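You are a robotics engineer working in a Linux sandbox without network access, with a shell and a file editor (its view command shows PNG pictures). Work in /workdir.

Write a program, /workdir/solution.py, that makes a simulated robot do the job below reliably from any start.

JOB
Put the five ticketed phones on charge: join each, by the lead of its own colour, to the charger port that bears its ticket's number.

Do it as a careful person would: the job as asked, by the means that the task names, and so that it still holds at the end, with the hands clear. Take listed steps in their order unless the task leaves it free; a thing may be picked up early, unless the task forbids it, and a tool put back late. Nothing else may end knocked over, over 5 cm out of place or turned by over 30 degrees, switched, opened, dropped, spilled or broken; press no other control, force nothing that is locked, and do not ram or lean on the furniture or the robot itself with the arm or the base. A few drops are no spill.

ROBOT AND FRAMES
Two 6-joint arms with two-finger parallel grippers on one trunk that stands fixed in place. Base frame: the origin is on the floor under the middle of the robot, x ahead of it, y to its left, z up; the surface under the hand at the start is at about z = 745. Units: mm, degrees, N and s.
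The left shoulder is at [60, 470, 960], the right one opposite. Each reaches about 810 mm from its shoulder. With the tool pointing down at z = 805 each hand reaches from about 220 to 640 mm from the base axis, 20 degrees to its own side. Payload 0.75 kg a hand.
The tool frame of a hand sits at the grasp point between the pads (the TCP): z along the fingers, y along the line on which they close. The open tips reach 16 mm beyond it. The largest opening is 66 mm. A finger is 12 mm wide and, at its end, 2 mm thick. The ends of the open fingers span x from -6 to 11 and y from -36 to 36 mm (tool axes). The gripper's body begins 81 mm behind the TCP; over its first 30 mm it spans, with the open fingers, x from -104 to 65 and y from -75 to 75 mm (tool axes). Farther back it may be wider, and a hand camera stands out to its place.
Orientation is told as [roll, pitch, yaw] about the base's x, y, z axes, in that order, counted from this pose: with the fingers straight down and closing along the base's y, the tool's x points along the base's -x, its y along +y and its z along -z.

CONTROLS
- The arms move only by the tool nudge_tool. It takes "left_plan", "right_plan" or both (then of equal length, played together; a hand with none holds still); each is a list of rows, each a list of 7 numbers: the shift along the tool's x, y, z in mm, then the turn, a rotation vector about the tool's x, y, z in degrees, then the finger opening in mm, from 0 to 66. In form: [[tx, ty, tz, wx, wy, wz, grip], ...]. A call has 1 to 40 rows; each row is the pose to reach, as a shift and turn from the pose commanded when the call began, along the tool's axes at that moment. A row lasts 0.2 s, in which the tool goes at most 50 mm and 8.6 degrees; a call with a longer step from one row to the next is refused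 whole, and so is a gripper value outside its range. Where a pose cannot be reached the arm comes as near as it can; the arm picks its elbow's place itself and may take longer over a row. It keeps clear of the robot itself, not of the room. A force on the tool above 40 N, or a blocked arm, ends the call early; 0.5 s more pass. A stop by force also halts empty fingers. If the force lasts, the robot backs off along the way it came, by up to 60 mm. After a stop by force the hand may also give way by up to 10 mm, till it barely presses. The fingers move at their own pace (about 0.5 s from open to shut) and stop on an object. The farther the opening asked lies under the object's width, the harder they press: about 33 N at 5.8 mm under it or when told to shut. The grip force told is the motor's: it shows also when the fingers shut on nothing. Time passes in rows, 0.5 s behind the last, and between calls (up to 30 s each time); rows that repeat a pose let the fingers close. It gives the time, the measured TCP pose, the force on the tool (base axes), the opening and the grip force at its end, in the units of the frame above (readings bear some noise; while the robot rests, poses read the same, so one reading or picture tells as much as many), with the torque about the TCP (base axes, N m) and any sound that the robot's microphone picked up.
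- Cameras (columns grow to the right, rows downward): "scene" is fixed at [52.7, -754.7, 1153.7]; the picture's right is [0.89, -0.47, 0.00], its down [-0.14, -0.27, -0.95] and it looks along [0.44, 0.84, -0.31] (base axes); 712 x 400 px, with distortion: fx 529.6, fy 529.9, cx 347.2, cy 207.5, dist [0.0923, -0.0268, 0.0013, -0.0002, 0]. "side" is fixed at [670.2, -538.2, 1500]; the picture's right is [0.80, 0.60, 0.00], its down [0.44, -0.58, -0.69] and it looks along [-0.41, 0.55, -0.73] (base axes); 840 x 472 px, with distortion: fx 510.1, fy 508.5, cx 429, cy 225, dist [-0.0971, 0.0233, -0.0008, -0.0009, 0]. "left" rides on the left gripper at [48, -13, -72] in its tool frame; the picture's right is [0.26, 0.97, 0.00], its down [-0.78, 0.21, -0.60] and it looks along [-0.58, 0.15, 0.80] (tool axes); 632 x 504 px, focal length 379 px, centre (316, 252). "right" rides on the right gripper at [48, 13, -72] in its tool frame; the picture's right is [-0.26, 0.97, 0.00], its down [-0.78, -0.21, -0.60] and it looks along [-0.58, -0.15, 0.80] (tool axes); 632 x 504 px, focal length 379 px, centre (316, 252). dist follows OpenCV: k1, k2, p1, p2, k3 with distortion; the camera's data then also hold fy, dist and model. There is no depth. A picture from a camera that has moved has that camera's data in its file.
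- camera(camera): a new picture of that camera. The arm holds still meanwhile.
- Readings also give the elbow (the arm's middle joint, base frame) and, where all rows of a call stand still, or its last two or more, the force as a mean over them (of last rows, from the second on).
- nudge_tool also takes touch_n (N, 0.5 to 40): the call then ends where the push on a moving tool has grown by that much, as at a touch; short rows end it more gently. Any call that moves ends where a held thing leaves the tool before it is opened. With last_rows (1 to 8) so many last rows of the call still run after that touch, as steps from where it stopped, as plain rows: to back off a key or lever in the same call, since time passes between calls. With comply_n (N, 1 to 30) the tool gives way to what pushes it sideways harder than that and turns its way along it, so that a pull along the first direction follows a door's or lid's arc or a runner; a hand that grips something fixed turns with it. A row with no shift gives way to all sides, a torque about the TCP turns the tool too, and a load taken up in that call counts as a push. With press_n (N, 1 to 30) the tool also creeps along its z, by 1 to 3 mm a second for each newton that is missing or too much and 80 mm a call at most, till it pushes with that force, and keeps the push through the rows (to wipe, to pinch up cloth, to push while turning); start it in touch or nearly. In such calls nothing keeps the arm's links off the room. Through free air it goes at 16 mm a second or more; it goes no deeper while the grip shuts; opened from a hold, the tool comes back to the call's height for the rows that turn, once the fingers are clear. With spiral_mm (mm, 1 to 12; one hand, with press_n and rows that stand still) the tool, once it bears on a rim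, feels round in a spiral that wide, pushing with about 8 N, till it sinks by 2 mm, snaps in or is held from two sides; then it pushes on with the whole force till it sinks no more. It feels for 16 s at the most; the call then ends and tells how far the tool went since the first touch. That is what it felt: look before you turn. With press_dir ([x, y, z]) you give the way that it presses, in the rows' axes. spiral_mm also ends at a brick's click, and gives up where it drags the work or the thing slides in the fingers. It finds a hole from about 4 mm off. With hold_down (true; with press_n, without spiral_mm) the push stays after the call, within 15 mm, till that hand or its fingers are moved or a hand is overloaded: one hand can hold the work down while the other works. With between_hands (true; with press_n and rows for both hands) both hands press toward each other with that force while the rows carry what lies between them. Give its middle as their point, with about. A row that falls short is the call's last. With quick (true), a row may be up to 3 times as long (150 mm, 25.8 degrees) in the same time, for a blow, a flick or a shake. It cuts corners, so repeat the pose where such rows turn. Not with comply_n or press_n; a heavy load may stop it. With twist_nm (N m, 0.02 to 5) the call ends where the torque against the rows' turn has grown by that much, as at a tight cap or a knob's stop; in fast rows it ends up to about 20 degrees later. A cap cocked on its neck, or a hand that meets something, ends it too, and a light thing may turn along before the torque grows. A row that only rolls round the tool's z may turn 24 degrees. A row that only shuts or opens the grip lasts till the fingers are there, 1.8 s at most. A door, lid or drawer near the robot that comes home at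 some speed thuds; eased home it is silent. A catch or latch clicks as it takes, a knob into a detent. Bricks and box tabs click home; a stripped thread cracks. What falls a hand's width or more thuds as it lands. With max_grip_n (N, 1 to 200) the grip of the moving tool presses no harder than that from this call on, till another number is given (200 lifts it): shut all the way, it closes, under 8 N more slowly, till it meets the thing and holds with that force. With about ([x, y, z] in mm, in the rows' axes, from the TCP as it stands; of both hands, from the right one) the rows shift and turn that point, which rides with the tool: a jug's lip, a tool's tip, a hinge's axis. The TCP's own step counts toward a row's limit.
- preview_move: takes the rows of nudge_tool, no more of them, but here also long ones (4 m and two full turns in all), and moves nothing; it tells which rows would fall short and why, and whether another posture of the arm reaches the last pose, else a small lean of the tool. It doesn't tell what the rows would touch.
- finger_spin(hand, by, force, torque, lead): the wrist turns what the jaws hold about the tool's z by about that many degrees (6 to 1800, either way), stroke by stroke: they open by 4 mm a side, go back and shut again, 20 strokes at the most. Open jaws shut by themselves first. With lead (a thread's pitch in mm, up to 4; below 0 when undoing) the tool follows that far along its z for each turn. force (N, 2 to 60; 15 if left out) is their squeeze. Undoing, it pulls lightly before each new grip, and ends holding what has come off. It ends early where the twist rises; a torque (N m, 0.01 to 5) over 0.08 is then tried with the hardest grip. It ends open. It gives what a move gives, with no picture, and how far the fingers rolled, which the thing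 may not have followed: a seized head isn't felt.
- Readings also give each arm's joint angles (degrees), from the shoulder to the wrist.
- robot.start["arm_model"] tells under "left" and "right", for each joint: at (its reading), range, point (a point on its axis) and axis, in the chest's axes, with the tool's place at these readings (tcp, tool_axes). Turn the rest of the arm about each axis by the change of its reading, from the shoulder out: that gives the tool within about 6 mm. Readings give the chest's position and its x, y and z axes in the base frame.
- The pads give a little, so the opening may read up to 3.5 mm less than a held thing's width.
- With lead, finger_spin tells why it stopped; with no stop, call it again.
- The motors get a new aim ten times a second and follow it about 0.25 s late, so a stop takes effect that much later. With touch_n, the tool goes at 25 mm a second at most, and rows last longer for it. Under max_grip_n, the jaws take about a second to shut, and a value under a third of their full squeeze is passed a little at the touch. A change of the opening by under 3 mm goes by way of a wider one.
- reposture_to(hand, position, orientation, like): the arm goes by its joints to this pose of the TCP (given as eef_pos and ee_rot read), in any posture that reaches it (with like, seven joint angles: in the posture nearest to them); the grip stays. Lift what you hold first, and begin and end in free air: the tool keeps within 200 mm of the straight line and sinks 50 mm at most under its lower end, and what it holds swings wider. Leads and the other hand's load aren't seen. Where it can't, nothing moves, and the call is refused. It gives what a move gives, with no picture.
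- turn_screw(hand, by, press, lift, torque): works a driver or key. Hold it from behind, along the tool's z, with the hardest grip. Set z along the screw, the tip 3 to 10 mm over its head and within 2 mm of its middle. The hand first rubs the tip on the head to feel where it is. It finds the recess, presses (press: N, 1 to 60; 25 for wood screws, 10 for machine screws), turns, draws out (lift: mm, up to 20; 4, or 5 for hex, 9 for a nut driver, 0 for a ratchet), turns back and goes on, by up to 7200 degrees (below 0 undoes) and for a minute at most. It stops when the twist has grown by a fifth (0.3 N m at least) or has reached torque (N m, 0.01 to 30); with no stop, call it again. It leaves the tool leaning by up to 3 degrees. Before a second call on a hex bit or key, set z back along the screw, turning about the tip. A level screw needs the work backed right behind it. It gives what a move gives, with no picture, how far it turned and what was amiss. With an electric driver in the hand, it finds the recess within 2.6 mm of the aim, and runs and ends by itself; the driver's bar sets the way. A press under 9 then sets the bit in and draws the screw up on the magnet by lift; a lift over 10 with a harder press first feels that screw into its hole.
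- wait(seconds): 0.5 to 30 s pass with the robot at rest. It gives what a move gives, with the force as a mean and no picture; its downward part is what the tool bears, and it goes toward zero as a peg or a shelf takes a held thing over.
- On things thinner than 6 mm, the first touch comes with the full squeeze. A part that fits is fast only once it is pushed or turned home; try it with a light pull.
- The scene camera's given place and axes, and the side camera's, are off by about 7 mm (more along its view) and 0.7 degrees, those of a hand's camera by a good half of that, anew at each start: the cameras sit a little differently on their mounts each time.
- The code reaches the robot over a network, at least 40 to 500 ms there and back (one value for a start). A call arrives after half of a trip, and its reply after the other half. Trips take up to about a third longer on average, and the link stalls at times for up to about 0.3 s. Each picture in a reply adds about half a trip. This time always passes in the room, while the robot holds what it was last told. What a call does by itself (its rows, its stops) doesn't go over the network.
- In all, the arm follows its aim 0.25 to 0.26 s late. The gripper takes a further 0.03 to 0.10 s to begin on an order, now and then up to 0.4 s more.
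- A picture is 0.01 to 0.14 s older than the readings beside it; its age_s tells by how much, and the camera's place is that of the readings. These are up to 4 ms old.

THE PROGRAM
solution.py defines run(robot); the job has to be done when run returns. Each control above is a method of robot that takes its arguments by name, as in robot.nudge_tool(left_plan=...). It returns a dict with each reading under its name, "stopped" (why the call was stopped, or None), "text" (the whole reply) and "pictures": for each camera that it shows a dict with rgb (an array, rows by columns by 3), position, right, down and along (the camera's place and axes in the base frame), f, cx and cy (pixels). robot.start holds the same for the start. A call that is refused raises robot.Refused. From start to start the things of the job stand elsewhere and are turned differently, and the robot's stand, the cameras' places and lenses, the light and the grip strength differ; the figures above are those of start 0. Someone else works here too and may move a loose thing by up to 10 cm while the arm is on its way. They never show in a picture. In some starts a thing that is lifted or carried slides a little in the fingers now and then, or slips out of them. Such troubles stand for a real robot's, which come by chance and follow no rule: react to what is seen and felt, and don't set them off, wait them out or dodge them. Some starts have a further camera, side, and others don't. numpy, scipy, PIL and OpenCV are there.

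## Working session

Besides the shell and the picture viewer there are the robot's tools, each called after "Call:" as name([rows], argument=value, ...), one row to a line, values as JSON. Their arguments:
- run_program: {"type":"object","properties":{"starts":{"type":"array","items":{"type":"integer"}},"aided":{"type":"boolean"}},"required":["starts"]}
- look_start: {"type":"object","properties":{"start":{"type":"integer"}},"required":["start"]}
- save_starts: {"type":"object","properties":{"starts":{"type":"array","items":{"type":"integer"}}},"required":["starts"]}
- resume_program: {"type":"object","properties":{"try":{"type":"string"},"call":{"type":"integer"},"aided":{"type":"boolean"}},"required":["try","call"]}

Start 0 reads:
time: 0.0
left_eef_pos: [340.6, 92.9, 987.5]
left_ee_rot: [1.0, 0.8, -0.3]
left_wrist_force: [-0.7, 0.2, -0.2]
left_torque: [0.01, -0.01, -0.03]
left_gripper_width: 66.0
left_grip_force: 0.1
left_joint angles: [53.3, 23.8, 0.0, 70.6, 0.1, 86.9, 53.0]
left_elbow: [165.1, 327.0, 1210.7]
right_eef_pos: [303.4, -181.3, 1095.5]
right_ee_rot: [-0.9, 0.7, 0.3]
right_wrist_force: [-0.5, 0.1, -0.1]
right_torque: [-0.01, 0.0, -0.02]
right_gripper_width: 66.1
right_grip_force: 0.0
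right_joint angles: [49.9, 4.8, 0.0, 77.3, 0.0, 99.1, 49.5]
right_elbow: [112.9, -404.6, 1252.7]
chest position: [0.2, 0.0, 960.1]
chest axes: [[1.0, -0.0002, 0.0], [0.0002, 1.0, 0.0], [0.0, 0.0, 1.0]]
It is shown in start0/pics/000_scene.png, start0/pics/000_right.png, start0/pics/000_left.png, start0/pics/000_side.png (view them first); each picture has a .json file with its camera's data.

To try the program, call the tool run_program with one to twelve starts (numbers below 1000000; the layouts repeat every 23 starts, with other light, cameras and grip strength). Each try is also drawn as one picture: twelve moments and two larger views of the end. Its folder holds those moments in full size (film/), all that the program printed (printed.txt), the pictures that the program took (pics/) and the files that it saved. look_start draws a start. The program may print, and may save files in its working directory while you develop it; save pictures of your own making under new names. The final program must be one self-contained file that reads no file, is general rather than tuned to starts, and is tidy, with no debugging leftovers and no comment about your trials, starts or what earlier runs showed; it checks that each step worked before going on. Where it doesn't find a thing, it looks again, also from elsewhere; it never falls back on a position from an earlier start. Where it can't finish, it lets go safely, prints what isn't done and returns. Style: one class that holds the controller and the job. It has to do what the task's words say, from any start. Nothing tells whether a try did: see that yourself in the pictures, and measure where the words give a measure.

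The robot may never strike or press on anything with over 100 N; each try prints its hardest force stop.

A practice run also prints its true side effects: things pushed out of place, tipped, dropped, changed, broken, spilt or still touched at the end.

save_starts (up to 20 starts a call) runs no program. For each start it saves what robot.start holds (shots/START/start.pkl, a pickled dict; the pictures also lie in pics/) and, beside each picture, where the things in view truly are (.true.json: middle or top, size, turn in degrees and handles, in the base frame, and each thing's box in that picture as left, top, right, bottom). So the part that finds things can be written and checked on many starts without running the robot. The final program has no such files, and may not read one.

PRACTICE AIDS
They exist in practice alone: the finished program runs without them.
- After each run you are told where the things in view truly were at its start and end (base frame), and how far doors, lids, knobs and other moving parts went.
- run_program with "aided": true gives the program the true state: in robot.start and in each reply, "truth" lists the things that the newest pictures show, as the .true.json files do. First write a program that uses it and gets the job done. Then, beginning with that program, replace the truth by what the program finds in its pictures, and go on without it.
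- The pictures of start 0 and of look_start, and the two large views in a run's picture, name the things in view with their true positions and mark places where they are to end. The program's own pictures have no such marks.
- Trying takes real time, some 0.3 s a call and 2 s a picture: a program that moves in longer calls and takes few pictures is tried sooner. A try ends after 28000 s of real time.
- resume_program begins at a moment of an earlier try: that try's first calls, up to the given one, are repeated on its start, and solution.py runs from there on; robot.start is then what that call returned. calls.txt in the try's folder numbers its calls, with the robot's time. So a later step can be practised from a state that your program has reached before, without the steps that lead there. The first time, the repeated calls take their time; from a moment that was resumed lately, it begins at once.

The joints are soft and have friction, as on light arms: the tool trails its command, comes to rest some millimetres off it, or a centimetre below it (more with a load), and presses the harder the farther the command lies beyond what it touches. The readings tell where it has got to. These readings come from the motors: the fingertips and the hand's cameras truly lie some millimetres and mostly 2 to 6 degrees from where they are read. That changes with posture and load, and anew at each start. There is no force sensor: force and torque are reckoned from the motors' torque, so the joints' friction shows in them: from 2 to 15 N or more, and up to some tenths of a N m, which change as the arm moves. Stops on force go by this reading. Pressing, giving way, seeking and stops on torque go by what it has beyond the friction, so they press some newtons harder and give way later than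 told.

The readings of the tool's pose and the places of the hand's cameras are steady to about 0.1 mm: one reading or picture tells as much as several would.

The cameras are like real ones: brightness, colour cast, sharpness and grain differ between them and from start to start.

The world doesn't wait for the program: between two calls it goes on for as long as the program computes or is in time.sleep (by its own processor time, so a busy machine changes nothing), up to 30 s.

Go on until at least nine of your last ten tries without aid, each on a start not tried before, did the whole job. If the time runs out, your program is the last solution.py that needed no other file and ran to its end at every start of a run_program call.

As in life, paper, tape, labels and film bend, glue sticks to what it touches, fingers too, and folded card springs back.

```bash
cd /workdir; ls -laR . | head -60; nproc; free -g; python3 -c "import numpy, scipy, cv2, PIL; print(numpy.__version__, scipy.__version__, cv2.__version__, PIL.__version__)"; python3 --version
```

```text
.:
total 16
drwxr-xr-x  4 agent agent 4096 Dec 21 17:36 .
drwxr-xr-x 22 root  root  4096 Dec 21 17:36 ..
drwxr-xr-x  2 agent agent 4096 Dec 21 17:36 pics
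drwxr-xr-x  3 agent agent 4096 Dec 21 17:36 start0

./pics:
total 8
drwxr-xr-x 2 agent agent 4096 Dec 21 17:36 .
drwxr-xr-x 4 agent agent 4096 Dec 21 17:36 ..

./start0:
total 12
drwxr-xr-x 3 agent agent 4096 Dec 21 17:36 .
drwxr-xr-x 4 agent agent 4096 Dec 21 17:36 ..
drwxr-xr-x 2 agent agent 4096 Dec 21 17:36 pics

./start0/pics:
total 1640
drwxr-xr-x 2 agent agent   4096 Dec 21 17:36 .
drwxr-xr-x 3 agent agent   4096 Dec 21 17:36 ..
-rw-r--r-- 1 agent agent    194 Jan  1  1970 000_left.json
-rw-r--r-- 1 agent agent 375920 Jan  1  1970 000_left.png
-rw-r--r-- 1 agent agent    197 Jan  1  1970 000_right.json
-rw-r--r-- 1 agent agent 376847 Jan  1  1970 000_right.png
-rw-r--r-- 1 agent agent    274 Jan  1  1970 000_scene.json
-rw-r--r-- 1 agent agent 343471 Jan  1  1970 000_scene.png
-rw-r--r-- 1 agent agent    275 Jan  1  1970 000_side.json
-rw-r--r-- 1 agent agent 548919 Jan  1  1970 000_side.png
2
               total        used        free      shared  buff/cache   available
Mem:               3           0           3           0           0           3
Swap:              0           0           0
2.3.5 1.16.1 4.12.0 12.3.0
Python 3.13.15
```

View /workdir/start0/pics/000_scene.png

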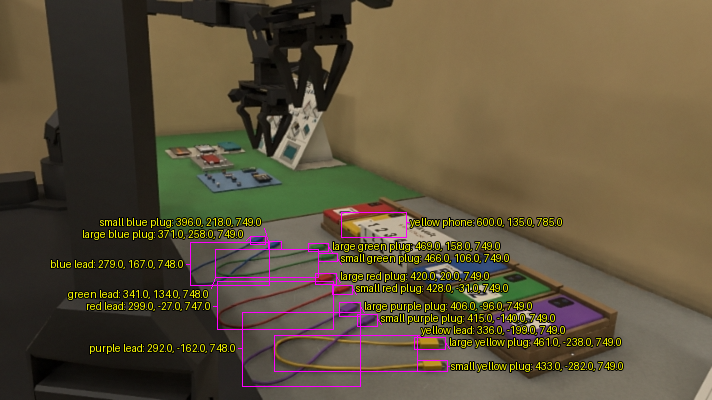

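View /workdir/start0/pics/000_right.png

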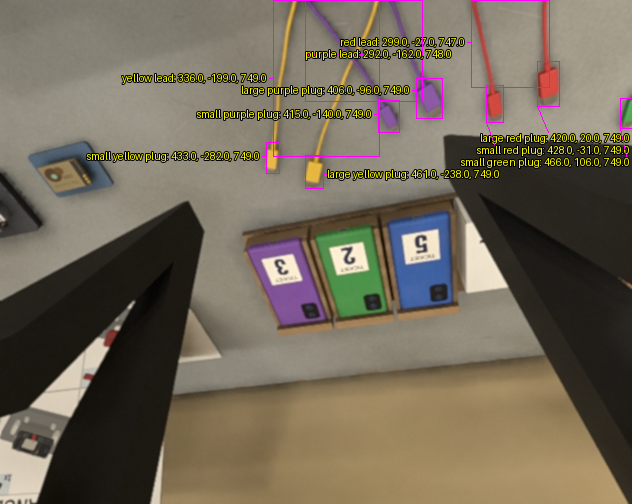

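View /workdir/start0/pics/000_left.png

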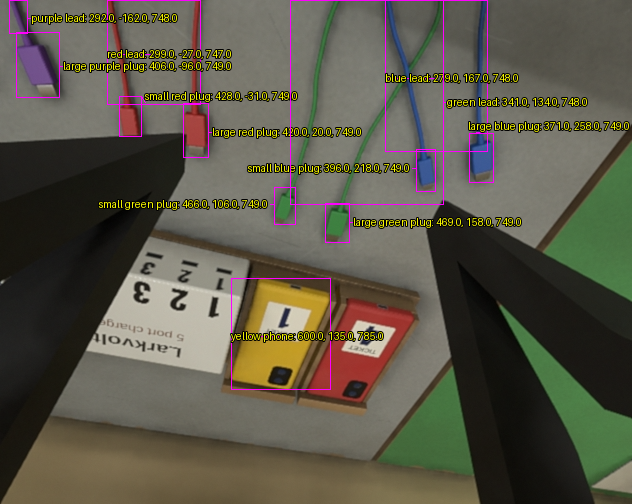

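View /workdir/start0/pics/000_side.png

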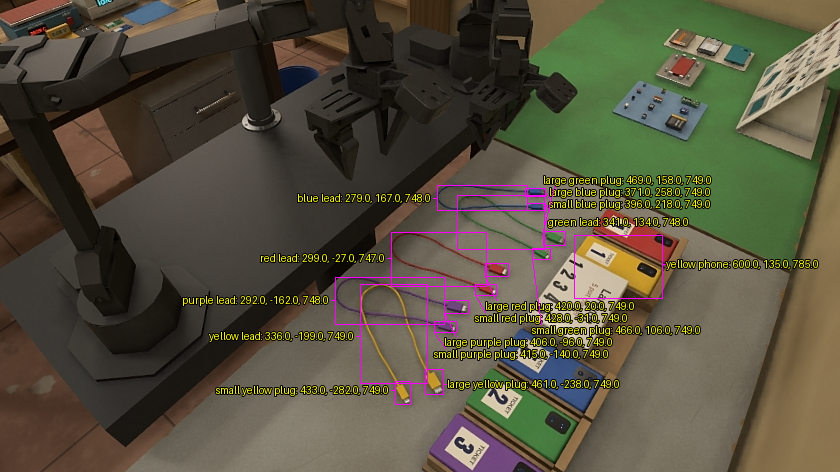

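Call:
save_starts(starts=[0,1,2,3,4,5,6,7,8,9,10,11])

```text
shots/0: start.pkl, pics/000_scene.true.json, pics/000_right.true.json, pics/000_left.true.json, pics/000_side.true.json
shots/1: start.pkl, pics/000_scene.true.json, pics/000_right.true.json, pics/000_left.true.json, pics/000_side.true.json
shots/2: start.pkl, pics/000_scene.true.json, pics/000_right.true.json, pics/000_left.true.json, pics/000_side.true.json
shots/3: start.pkl, pics/000_scene.true.json, pics/000_right.true.json, pics/000_left.true.json, pics/000_side.true.json
shots/4: start.pkl, pics/000_scene.true.json, pics/000_right.true.json, pics/000_left.true.json, pics/000_side.true.json
shots/5: start.pkl, pics/000_scene.true.json, pics/000_right.true.json, pics/000_left.true.json, pics/000_side.true.json
shots/6: start.pkl, pics/000_scene.true.json, pics/000_right.true.json, pics/000_left.true.json, pics/000_side.true.json
shots/7: start.pkl, pics/000_scene.true.json, pics/000_right.true.json, pics/000_left.true.json, pics/000_side.true.json
shots/8: start.pkl, pics/000_scene.true.json, pics/000_right.true.json, pics/000_left.true.json, pics/000_side.true.json
shots/9: start.pkl, pics/000_scene.true.json, pics/000_right.true.json, pics/000_left.true.json, pics/000_side.true.json
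shots/10: start.pkl, pics/000_scene.true.json, pics/000_right.true.json, pics/000_left.true.json, pics/000_side.true.json
shots/11: start.pkl, pics/000_scene.true.json, pics/000_right.true.json, pics/000_left.true.json, pics/000_side.true.json
```

```bash
cd /workdir; cat start0/pics/*.json; echo; ls -R shots | head -40
```

```text
{"position": [293.3, 79.8, 1060.9], "right": [-0.251, 0.9678, 0.0215], "down": [0.7852, 0.1906, 0.5892], "along": [0.5661, 0.1648, -0.8077], "f": 379.0, "cx": 316.0, "cy": 252.0, "age_s": 0.019}{"position": [256.5, -167.3, 1167.6], "right": [0.2504, 0.968, -0.0178], "down": [0.7844, -0.192, 0.5897], "along": [0.5675, -0.1616, -0.8074], "f": 379.0, "cx": 316.0, "cy": 252.0, "age_s": 0.044}{"position": [52.7, -754.7, 1153.7], "right": [0.885, -0.4656, 0.0], "down": [-0.1427, -0.2712, -0.9519], "along": [0.4432, 0.8424, -0.3065], "f": 529.6, "cx": 347.2, "cy": 207.5, "fy": 529.9, "dist": [0.0923, -0.0268, 0.0013, -0.0002, 0], "model": "radial", "age_s": 0.047}{"position": [670.2, -538.2, 1500.0], "right": [0.798, 0.6027, 0.0], "down": [0.4386, -0.5807, -0.6859], "along": [-0.4133, 0.5473, -0.7277], "f": 510.1, "cx": 429.0, "cy": 225.0, "fy": 508.5, "dist": [-0.0971, 0.0233, -0.0008, -0.0009, 0], "model": "radial", "age_s": 0.032}
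shots:
0
1
10
11
2
3
4
5
6
7
8
9

shots/0:
pics
start.pkl

shots/0/pics:
000_left.json
000_left.png
000_left.true.json
000_right.json
000_right.png
000_right.true.json
000_scene.json
000_scene.png
000_scene.true.json
000_side.json
000_side.png
000_side.true.json

shots/1:
pics
start.pkl

shots/1/pics:
000_left.json
000_left.png
000_left.true.json
```

Call:
save_starts(starts=[12,13,14,15,16,17,18,19,20,21,22])

```text
shots/12: start.pkl, pics/000_scene.true.json, pics/000_right.true.json, pics/000_left.true.json, pics/000_side.true.json
shots/13: start.pkl, pics/000_scene.true.json, pics/000_right.true.json, pics/000_left.true.json, pics/000_side.true.json
shots/14: start.pkl, pics/000_scene.true.json, pics/000_right.true.json, pics/000_left.true.json, pics/000_side.true.json
shots/15: start.pkl, pics/000_scene.true.json, pics/000_right.true.json, pics/000_left.true.json, pics/000_side.true.json
shots/16: start.pkl, pics/000_scene.true.json, pics/000_right.true.json, pics/000_left.true.json, pics/000_side.true.json
shots/17: start.pkl, pics/000_scene.true.json, pics/000_right.true.json, pics/000_left.true.json, pics/000_side.true.json
shots/18: start.pkl, pics/000_scene.true.json, pics/000_right.true.json, pics/000_left.true.json, pics/000_side.true.json
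shots/19: start.pkl, pics/000_scene.true.json, pics/000_right.true.json, pics/000_left.true.json, pics/000_side.true.json
shots/20: start.pkl, pics/000_scene.true.json, pics/000_right.true.json, pics/000_left.true.json, pics/000_side.true.json
shots/21: start.pkl, pics/000_scene.true.json, pics/000_right.true.json, pics/000_left.true.json, pics/000_side.true.json
shots/22: start.pkl, pics/000_scene.true.json, pics/000_right.true.json, pics/000_left.true.json, pics/000_side.true.json
```

```bash
cd /workdir; cat shots/0/pics/000_side.true.json; echo; cat shots/0/pics/000_right.true.json; python3 -c "
import pickle
d=pickle.load(open('shots/0/start.pkl','rb'))
for k,v in d.items():
    if k=='pictures':
        for c,p in v.items(): print(c,{a:(b if a!='rgb' else b.shape) for a,b in p.items()})
    else: print(k,repr(v))
"
```

```text
{"time_s": 0.0, "things": [{"name": "red lead", "centre": [299.0, -27.0, 747.0], "corners": [[407.0, -35.0, 749.0], [396.0, 16.0, 749.0], [217.0, -15.0, 747.0], [231.0, -65.0, 747.0]], "top_z": 749.0, "box": [391, 232, 486, 286]}, {"name": "large red plug", "centre": [420.0, 20.0, 749.0], "size": [17.0, 9.0, 35.0], "yaw": -80.0, "tilt": 90, "foot_top_z": [745.0, 754.0], "box": [485, 263, 508, 276]}, {"name": "small red plug", "centre": [428.0, -31.0, 749.0], "size": [12.0, 8.0, 30.0], "yaw": -80.0, "tilt": 90, "foot_top_z": [745.0, 753.0], "box": [475, 284, 496, 295]}, {"name": "yellow lead", "centre": [336.0, -199.0, 749.0], "corners": [[439.0, -228.0, 750.0], [281.0, -135.0, 750.0], [256.0, -177.0, 752.0], [414.0, -273.0, 749.0]], "top_z": 752.0, "box": [360, 284, 427, 383]}, {"name": "large yellow plug", "centre": [461.0, -238.0, 749.0], "size": [17.0, 9.0, 35.0], "yaw": -116.0, "tilt": 90, "foot_top_z": [745.0, 754.0], "box": [425, 369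, 443, 394]}, {"name": "small yellow plug", "centre": [433.0, -282.0, 749.0], "size": [12.0, 8.0, 30.0], "yaw": -114.0, "tilt": 90, "foot_top_z": [745.0, 753.0], "box": [395, 381, 410, 404]}, {"name": "blue lead", "centre": [279.0, 167.0, 748.0], "corners": [[378.0, 206.0, 749.0], [352.0, 246.0, 749.0], [201.0, 144.0, 747.0], [232.0, 101.0, 747.0]], "top_z": 750.0, "box": [437, 185, 527, 210]}, {"name": "large blue plug", "centre": [371.0, 258.0, 749.0], "size": [17.0, 9.0, 35.0], "yaw": -57.0, "tilt": 90, "foot_top_z": [745.0, 754.0], "box": [525, 188, 545, 196]}, {"name": "small blue plug", "centre": [396.0, 218.0, 749.0], "size": [12.0, 8.0, 30.0], "yaw": -56.0, "tilt": 90, "foot_top_z": [745.0, 753.0], "box": [527, 203, 545, 210]}, {"name": "green lead", "centre": [341.0, 134.0, 748.0], "corners": [[446.0, 156.0, 750.0], [264.0, 161.0, 748.0], [258.0, 119.0, 750.0], [445.0, 107.0, 749.0]], "top_z": 751.0, "box": [457, 195, 544, 249]}, {"name": "large green plug", "centre": [469.0, 158.0, 749.0], "size": [17.0, 9.0, 35.0], "yaw": -86.0, "tilt": 90, "foot_top_z": [745.0, 754.0], "box": [543, 231, 565, 245]}, {"name": "small green plug", "centre": [466.0, 106.0, 749.0], "size": [12.0, 8.0, 30.0], "yaw": -94.0, "tilt": 90, "foot_top_z": [745.0, 753.0], "box": [532, 248, 550, 259]}, {"name": "purple lead", "centre": [292.0, -162.0, 748.0], "corners": [[395.0, -147.0, 750.0], [384.0, -104.0, 749.0], [207.0, -169.0, 747.0], [226.0, -214.0, 747.0]], "top_z": 750.0, "box": [335, 277, 444, 324]}, {"name": "large purple plug", "centre": [406.0, -96.0, 749.0], "size": [17.0, 9.0, 35.0], "yaw": -71.0, "tilt": 90, "foot_top_z": [745.0, 754.0], "box": [444, 300, 468, 313]}, {"name": "small purple plug", "centre": [415.0, -140.0, 749.0], "size": [12.0, 8.0, 30.0], "yaw": -71.0, "tilt":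 88, "foot_top_z": [745.0, 754.0], "box": [434, 321, 456, 332]}, {"name": "yellow phone", "centre": [600.0, 135.0, 785.0], "size": [72.0, 150.0, 14.0], "yaw": -90.0, "tilt": 0, "foot_top_z": [778.0, 792.0], "box": [574, 235, 662, 298]}]}
{"time_s": 0.0, "things": [{"name": "red lead", "centre": [299.0, -27.0, 747.0], "corners": [[407.0, -35.0, 749.0], [396.0, 16.0, 749.0], [217.0, -15.0, 747.0], [231.0, -65.0, 747.0]], "top_z": 749.0, "box": [471, 0, 549, 87]}, {"name": "large red plug", "centre": [420.0, 20.0, 749.0], "size": [17.0, 9.0, 35.0], "yaw": -80.0, "tilt": 90, "foot_top_z": [745.0, 754.0], "box": [537, 61, 559, 106]}, {"name": "small red plug", "centre": [428.0, -31.0, 749.0], "size": [12.0, 8.0, 30.0], "yaw": -80.0, "tilt": 90, "foot_top_z": [745.0, 753.0], "box": [486, 85, 503, 122]}, {"name": "yellow lead", "centre": [336.0, -199.0, 749.0], "corners": [[439.0, -228.0, 750.0], [281.0, -135.0, 750.0], [256.0, -177.0, 752.0], [414.0, -273.0, 749.0]], "top_z": 752.0, "box": [273, 0, 379, 156]}, {"name": "large yellow plug", "centre": [461.0, -238.0, 749.0], "size": [17.0, 9.0, 35.0], "yaw": -116.0, "tilt": 90, "foot_top_z": [745.0, 754.0], "box": [305, 155, 323, 188]}, {"name": "small yellow plug", "centre": [433.0, -282.0, 749.0], "size": [12.0, 8.0, 30.0], "yaw": -114.0, "tilt": 90, "foot_top_z": [745.0, 753.0], "box": [266, 142, 279, 173]}, {"name": "blue lead", "centre": [279.0, 167.0, 748.0], "corners": [[378.0, 206.0, 749.0], [352.0, 246.0, 749.0], [201.0, 144.0, 747.0], [232.0, 101.0, 747.0]], "top_z": 750.0}, {"name": "large blue plug", "centre": [371.0, 258.0, 749.0], "size": [17.0, 9.0, 35.0], "yaw": -57.0, "tilt": 90, "foot_top_z": [745.0, 754.0]}, {"name": "small blue plug", "centre": [396.0, 218.0, 749.0], "size": [12.0, 8.0, 30.0], "yaw": -56.0, "tilt":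 90, "foot_top_z": [745.0, 753.0]}, {"name": "green lead", "centre": [341.0, 134.0, 748.0], "corners": [[446.0, 156.0, 750.0], [264.0, 161.0, 748.0], [258.0, 119.0, 750.0], [445.0, 107.0, 749.0]], "top_z": 751.0}, {"name": "large green plug", "centre": [469.0, 158.0, 749.0], "size": [17.0, 9.0, 35.0], "yaw": -86.0, "tilt": 90, "foot_top_z": [745.0, 754.0]}, {"name": "small green plug", "centre": [466.0, 106.0, 749.0], "size": [12.0, 8.0, 30.0], "yaw": -94.0, "tilt": 90, "foot_top_z": [745.0, 753.0], "box": [620, 98, 632, 128]}, {"name": "purple lead", "centre": [292.0, -162.0, 748.0], "corners": [[395.0, -147.0, 750.0], [384.0, -104.0, 749.0], [207.0, -169.0, 747.0], [226.0, -214.0, 747.0]], "top_z": 750.0, "box": [305, 0, 422, 101]}, {"name": "large purple plug", "centre": [406.0, -96.0, 749.0], "size": [17.0, 9.0, 35.0], "yaw": -71.0, "tilt": 90, "foot_top_z": [745.0, 754.0], "box": [416, 78, 442, 118]}, {"name": "small purple plug", "centre": [415.0, -140.0, 749.0], "size": [12.0, 8.0, 30.0], "yaw": -71.0, "tilt": 88, "foot_top_z": [745.0, 754.0], "box": [378, 100, 399, 132]}, {"name": "yellow phone", "centre": [600.0, 135.0, 785.0], "size": [72.0, 150.0, 14.0], "yaw": -90.0, "tilt": 0, "foot_top_z": [778.0, 792.0]}]}stopped None
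text 'time: 0.0\nleft_eef_pos: [340.6, 92.9, 987.5]\nleft_ee_rot: [1.0, 0.8, -0.3]\nleft_wrist_force: [-0.7, 0.2, -0.2]\nleft_torque: [0.01, -0.01, -0.03]\nleft_gripper_width: 66.0\nleft_grip_force: 0.1\nleft_joint angles: [53.3, 23.8, 0.0, 70.6, 0.1, 86.9, 53.0]\nleft_elbow: [165.1, 327.0, 1210.7]\nright_eef_pos: [303.4, -181.3, 1095.5]\nright_ee_rot: [-0.9, 0.7, 0.3]\nright_wrist_force: [-0.5, 0.1, -0.1]\nright_torque: [-0.01, 0.0, -0.02]\nright_gripper_width: 66.1\nright_grip_force: 0.0\nright_joint angles: [49.9, 4.8, 0.0, 77.3, 0.0, 99.1, 49.5]\nright_elbow: [112.9, -404.6, 1252.7]\nchest position: [0.2, 0.0, 960.1]\nchest axes: [[1.0, -0.0002, 0.0], [0.0002, 1.0, 0.0], [0.0, 0.0, 1.0]]'
time 0.0
left_eef_pos [340.6, 92.9, 987.5]
left_ee_rot [1.0, 0.8, -0.3]
left_wrist_force [-0.7, 0.2, -0.2]
left_torque [0.01, -0.01, -0.03]
left_gripper_width 66.0
left_grip_force 0.1
left_joint angles [53.3, 23.8, 0.0, 70.6, 0.1, 86.9, 53.0]
left_elbow [165.1, 327.0, 1210.7]
right_eef_pos [303.4, -181.3, 1095.5]
right_ee_rot [-0.9, 0.7, 0.3]
right_wrist_force [-0.5, 0.1, -0.1]
right_torque [-0.01, 0.0, -0.02]
right_gripper_width 66.1
right_grip_force 0.0
right_joint angles [49.9, 4.8, 0.0, 77.3, 0.0, 99.1, 49.5]
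right_elbow [112.9, -404.6, 1252.7]
chest position [0.2, 0.0, 960.1]
chest axes [[1.0, -0.0002, 0.0], [0.0002, 1.0, 0.0], [0.0, 0.0, 1.0]]
scene {'position': array([  52.7, -754.7, 1153.7]), 'right': array([ 0.885 , -0.4656,  0.    ]), 'down': array([-0.1427, -0.2712, -0.9519]), 'along': array([ 0.4432,  0.8424, -0.3065]), 'f': 529.6, 'cx': 347.2, 'cy': 207.5, 'fy': 529.9, 'dist': array([ 0.0923, -0.0268,  0.0013, -0.0002,  0.    ]), 'model': 'radial', 'age_s': 0.047, 'rgb': (400, 712, 3)}
right {'position': array([ 256.5, -167.3, 1167.6]), 'right': array([ 0.2504,  0.968 , -0.0178]), 'down': array([ 0.7844, -0.192 ,  0.5897]), 'along': array([ 0.5675, -0.1616, -0.8074]), 'f': 379.0, 'cx': 316.0, 'cy': 252.0, 'age_s': 0.044, 'rgb': (504, 632, 3)}
left {'position': array([ 293.3,   79.8, 1060.9]), 'right': array([-0.251 ,  0.9678,  0.0215]), 'down': array([0.7852, 0.1906, 0.5892]), 'along': array([ 0.5661,  0.1648, -0.8077]), 'f': 379.0, 'cx': 316.0, 'cy': 252.0, 'age_s': 0.019, 'rgb': (504, 632, 3)}
side {'position': array([ 670.2, -538.2, 1500. ]), 'right': array([0.798 , 0.6027, 0.    ]), 'down': array([ 0.4386, -0.5807, -0.6859]), 'along': array([-0.4133,  0.5473, -0.7277]), 'f': 510.1, 'cx': 429.0, 'cy': 225.0, 'fy': 508.5, 'dist': array([-0.0971,  0.0233, -0.0008, -0.0009,  0.    ]), 'model': 'radial', 'age_s': 0.032, 'rgb': (472, 840, 3)}
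arm_model {'left': {'at': [53.32, 23.8, 0.0, 70.64, 0.08, 86.88, 52.99], 'range': [[-175.0, 175.0], [-104.0, 70.0], [0.0, 0.0], [2.0, 178.0], [-175.0, 175.0], [-105.0, 126.0], [-175.0, 175.0]], 'point': [[60.0, 470.0, -48.1], [60.0, 470.0, 0.0], [60.0, 470.0, 0.0], [164.9, 329.2, 250.4], [284.0, 169.3, 234.9], [343.6, 89.3, 227.2], [342.0, 91.2, 122.5]], 'axis': [[0.0, 0.0, -1.0], [0.8019, 0.5974, 0.0], [0.0, 0.0, 0.0], [0.8019, 0.5974, 0.0], [-0.5956, 0.7995, 0.0775], [0.8019, 0.5975, -0.0013], [0.0149, -0.0178, 0.9997]], 'slides': [False, False, False, False, False, False, False], 'tcp': [340.7, 92.9, 27.5], 'tool_axes': [[-0.9999, 0.0047, 0.0142], [0.005, 0.9998, 0.0177], [-0.0141, 0.0178, -0.9997]]}, 'right': {'at': [49.88, 4.83, 0.0, 77.28, 0.0, 99.06, 49.52], 'range': [[-175.0, 175.0], [-104.0, 70.0], [0.0, 0.0], [2.0, 178.0], [-175.0, 175.0], [-105.0, 126.0], [-175.0, 175.0]], 'point': [[60.0, -470.0, -48.0], [60.0, -470.0, 0.0], [60.0, -470.0, 0.0], [114.5, -405.3, 293.9], [242.2, -253.8, 321.4], [306.0, -178.1, 335.1], [304.6, -179.7, 230.4]], 'axis': [[0.0, 0.0, 1.0], [-0.7647, 0.6444, 0.0], [0.0, 0.0, 0.0], [-0.7647, 0.6444, 0.0], [0.6383, 0.7574, 0.1373], [-0.7647, 0.6444, 0.0], [-0.0131, -0.0156, -0.9998]], 'slides': [False, False, False, False, False, False, False], 'tcp': [303.5, -181.2, 135.4], 'tool_axes': [[-0.9999, -0.0054, 0.0124], [-0.0056, 0.9999, -0.0155], [-0.0123, -0.0156, -0.9998]]}}
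```

```bash
cd /workdir; mkdir -p tmp; cat > tools.py <<'EOF'
import cv2, numpy as np, sys
def montage(paths, cols, scale=1.0, out='tmp/m.png', labels=None):
    ims=[cv2.imread(p) if isinstance(p,str) else p for p in paths]
    ims=[cv2.resize(i,None,fx=scale,fy=scale,interpolation=cv2.INTER_AREA if scale<1 else cv2.INTER_CUBIC) for i in ims]
    h=max(i.shape[0] for i in ims); w=max(i.shape[1] for i in ims)
    rows=(len(ims)+cols-1)//cols
    M=np.zeros((rows*h,cols*w,3),np.uint8)
    for k,i in enumerate(ims):
        r,c=divmod(k,cols); M[r*h:r*h+i.shape[0],c*w:c*w+i.shape[1]]=i
        if labels: cv2.putText(M,str(labels[k]),(c*w+4,r*h+16),0,0.55,(0,255,255),2)
    cv2.imwrite(out,M)
EOF
python3 -c "
from tools import *
montage([f'shots/{i}/pics/000_side.png' for i in range(12)],3,0.75,'tmp/m1.png',list(range(12)))
montage([f'shots/{i}/pics/000_side.png' for i in range(12,23)],3,0.75,'tmp/m2.png',list(range(12,23)))
montage([f'shots/0/pics/000_{c}.png' for c in ['left','right']],2,1.5,'tmp/m3.png')
"
```

```text
(no output)
```

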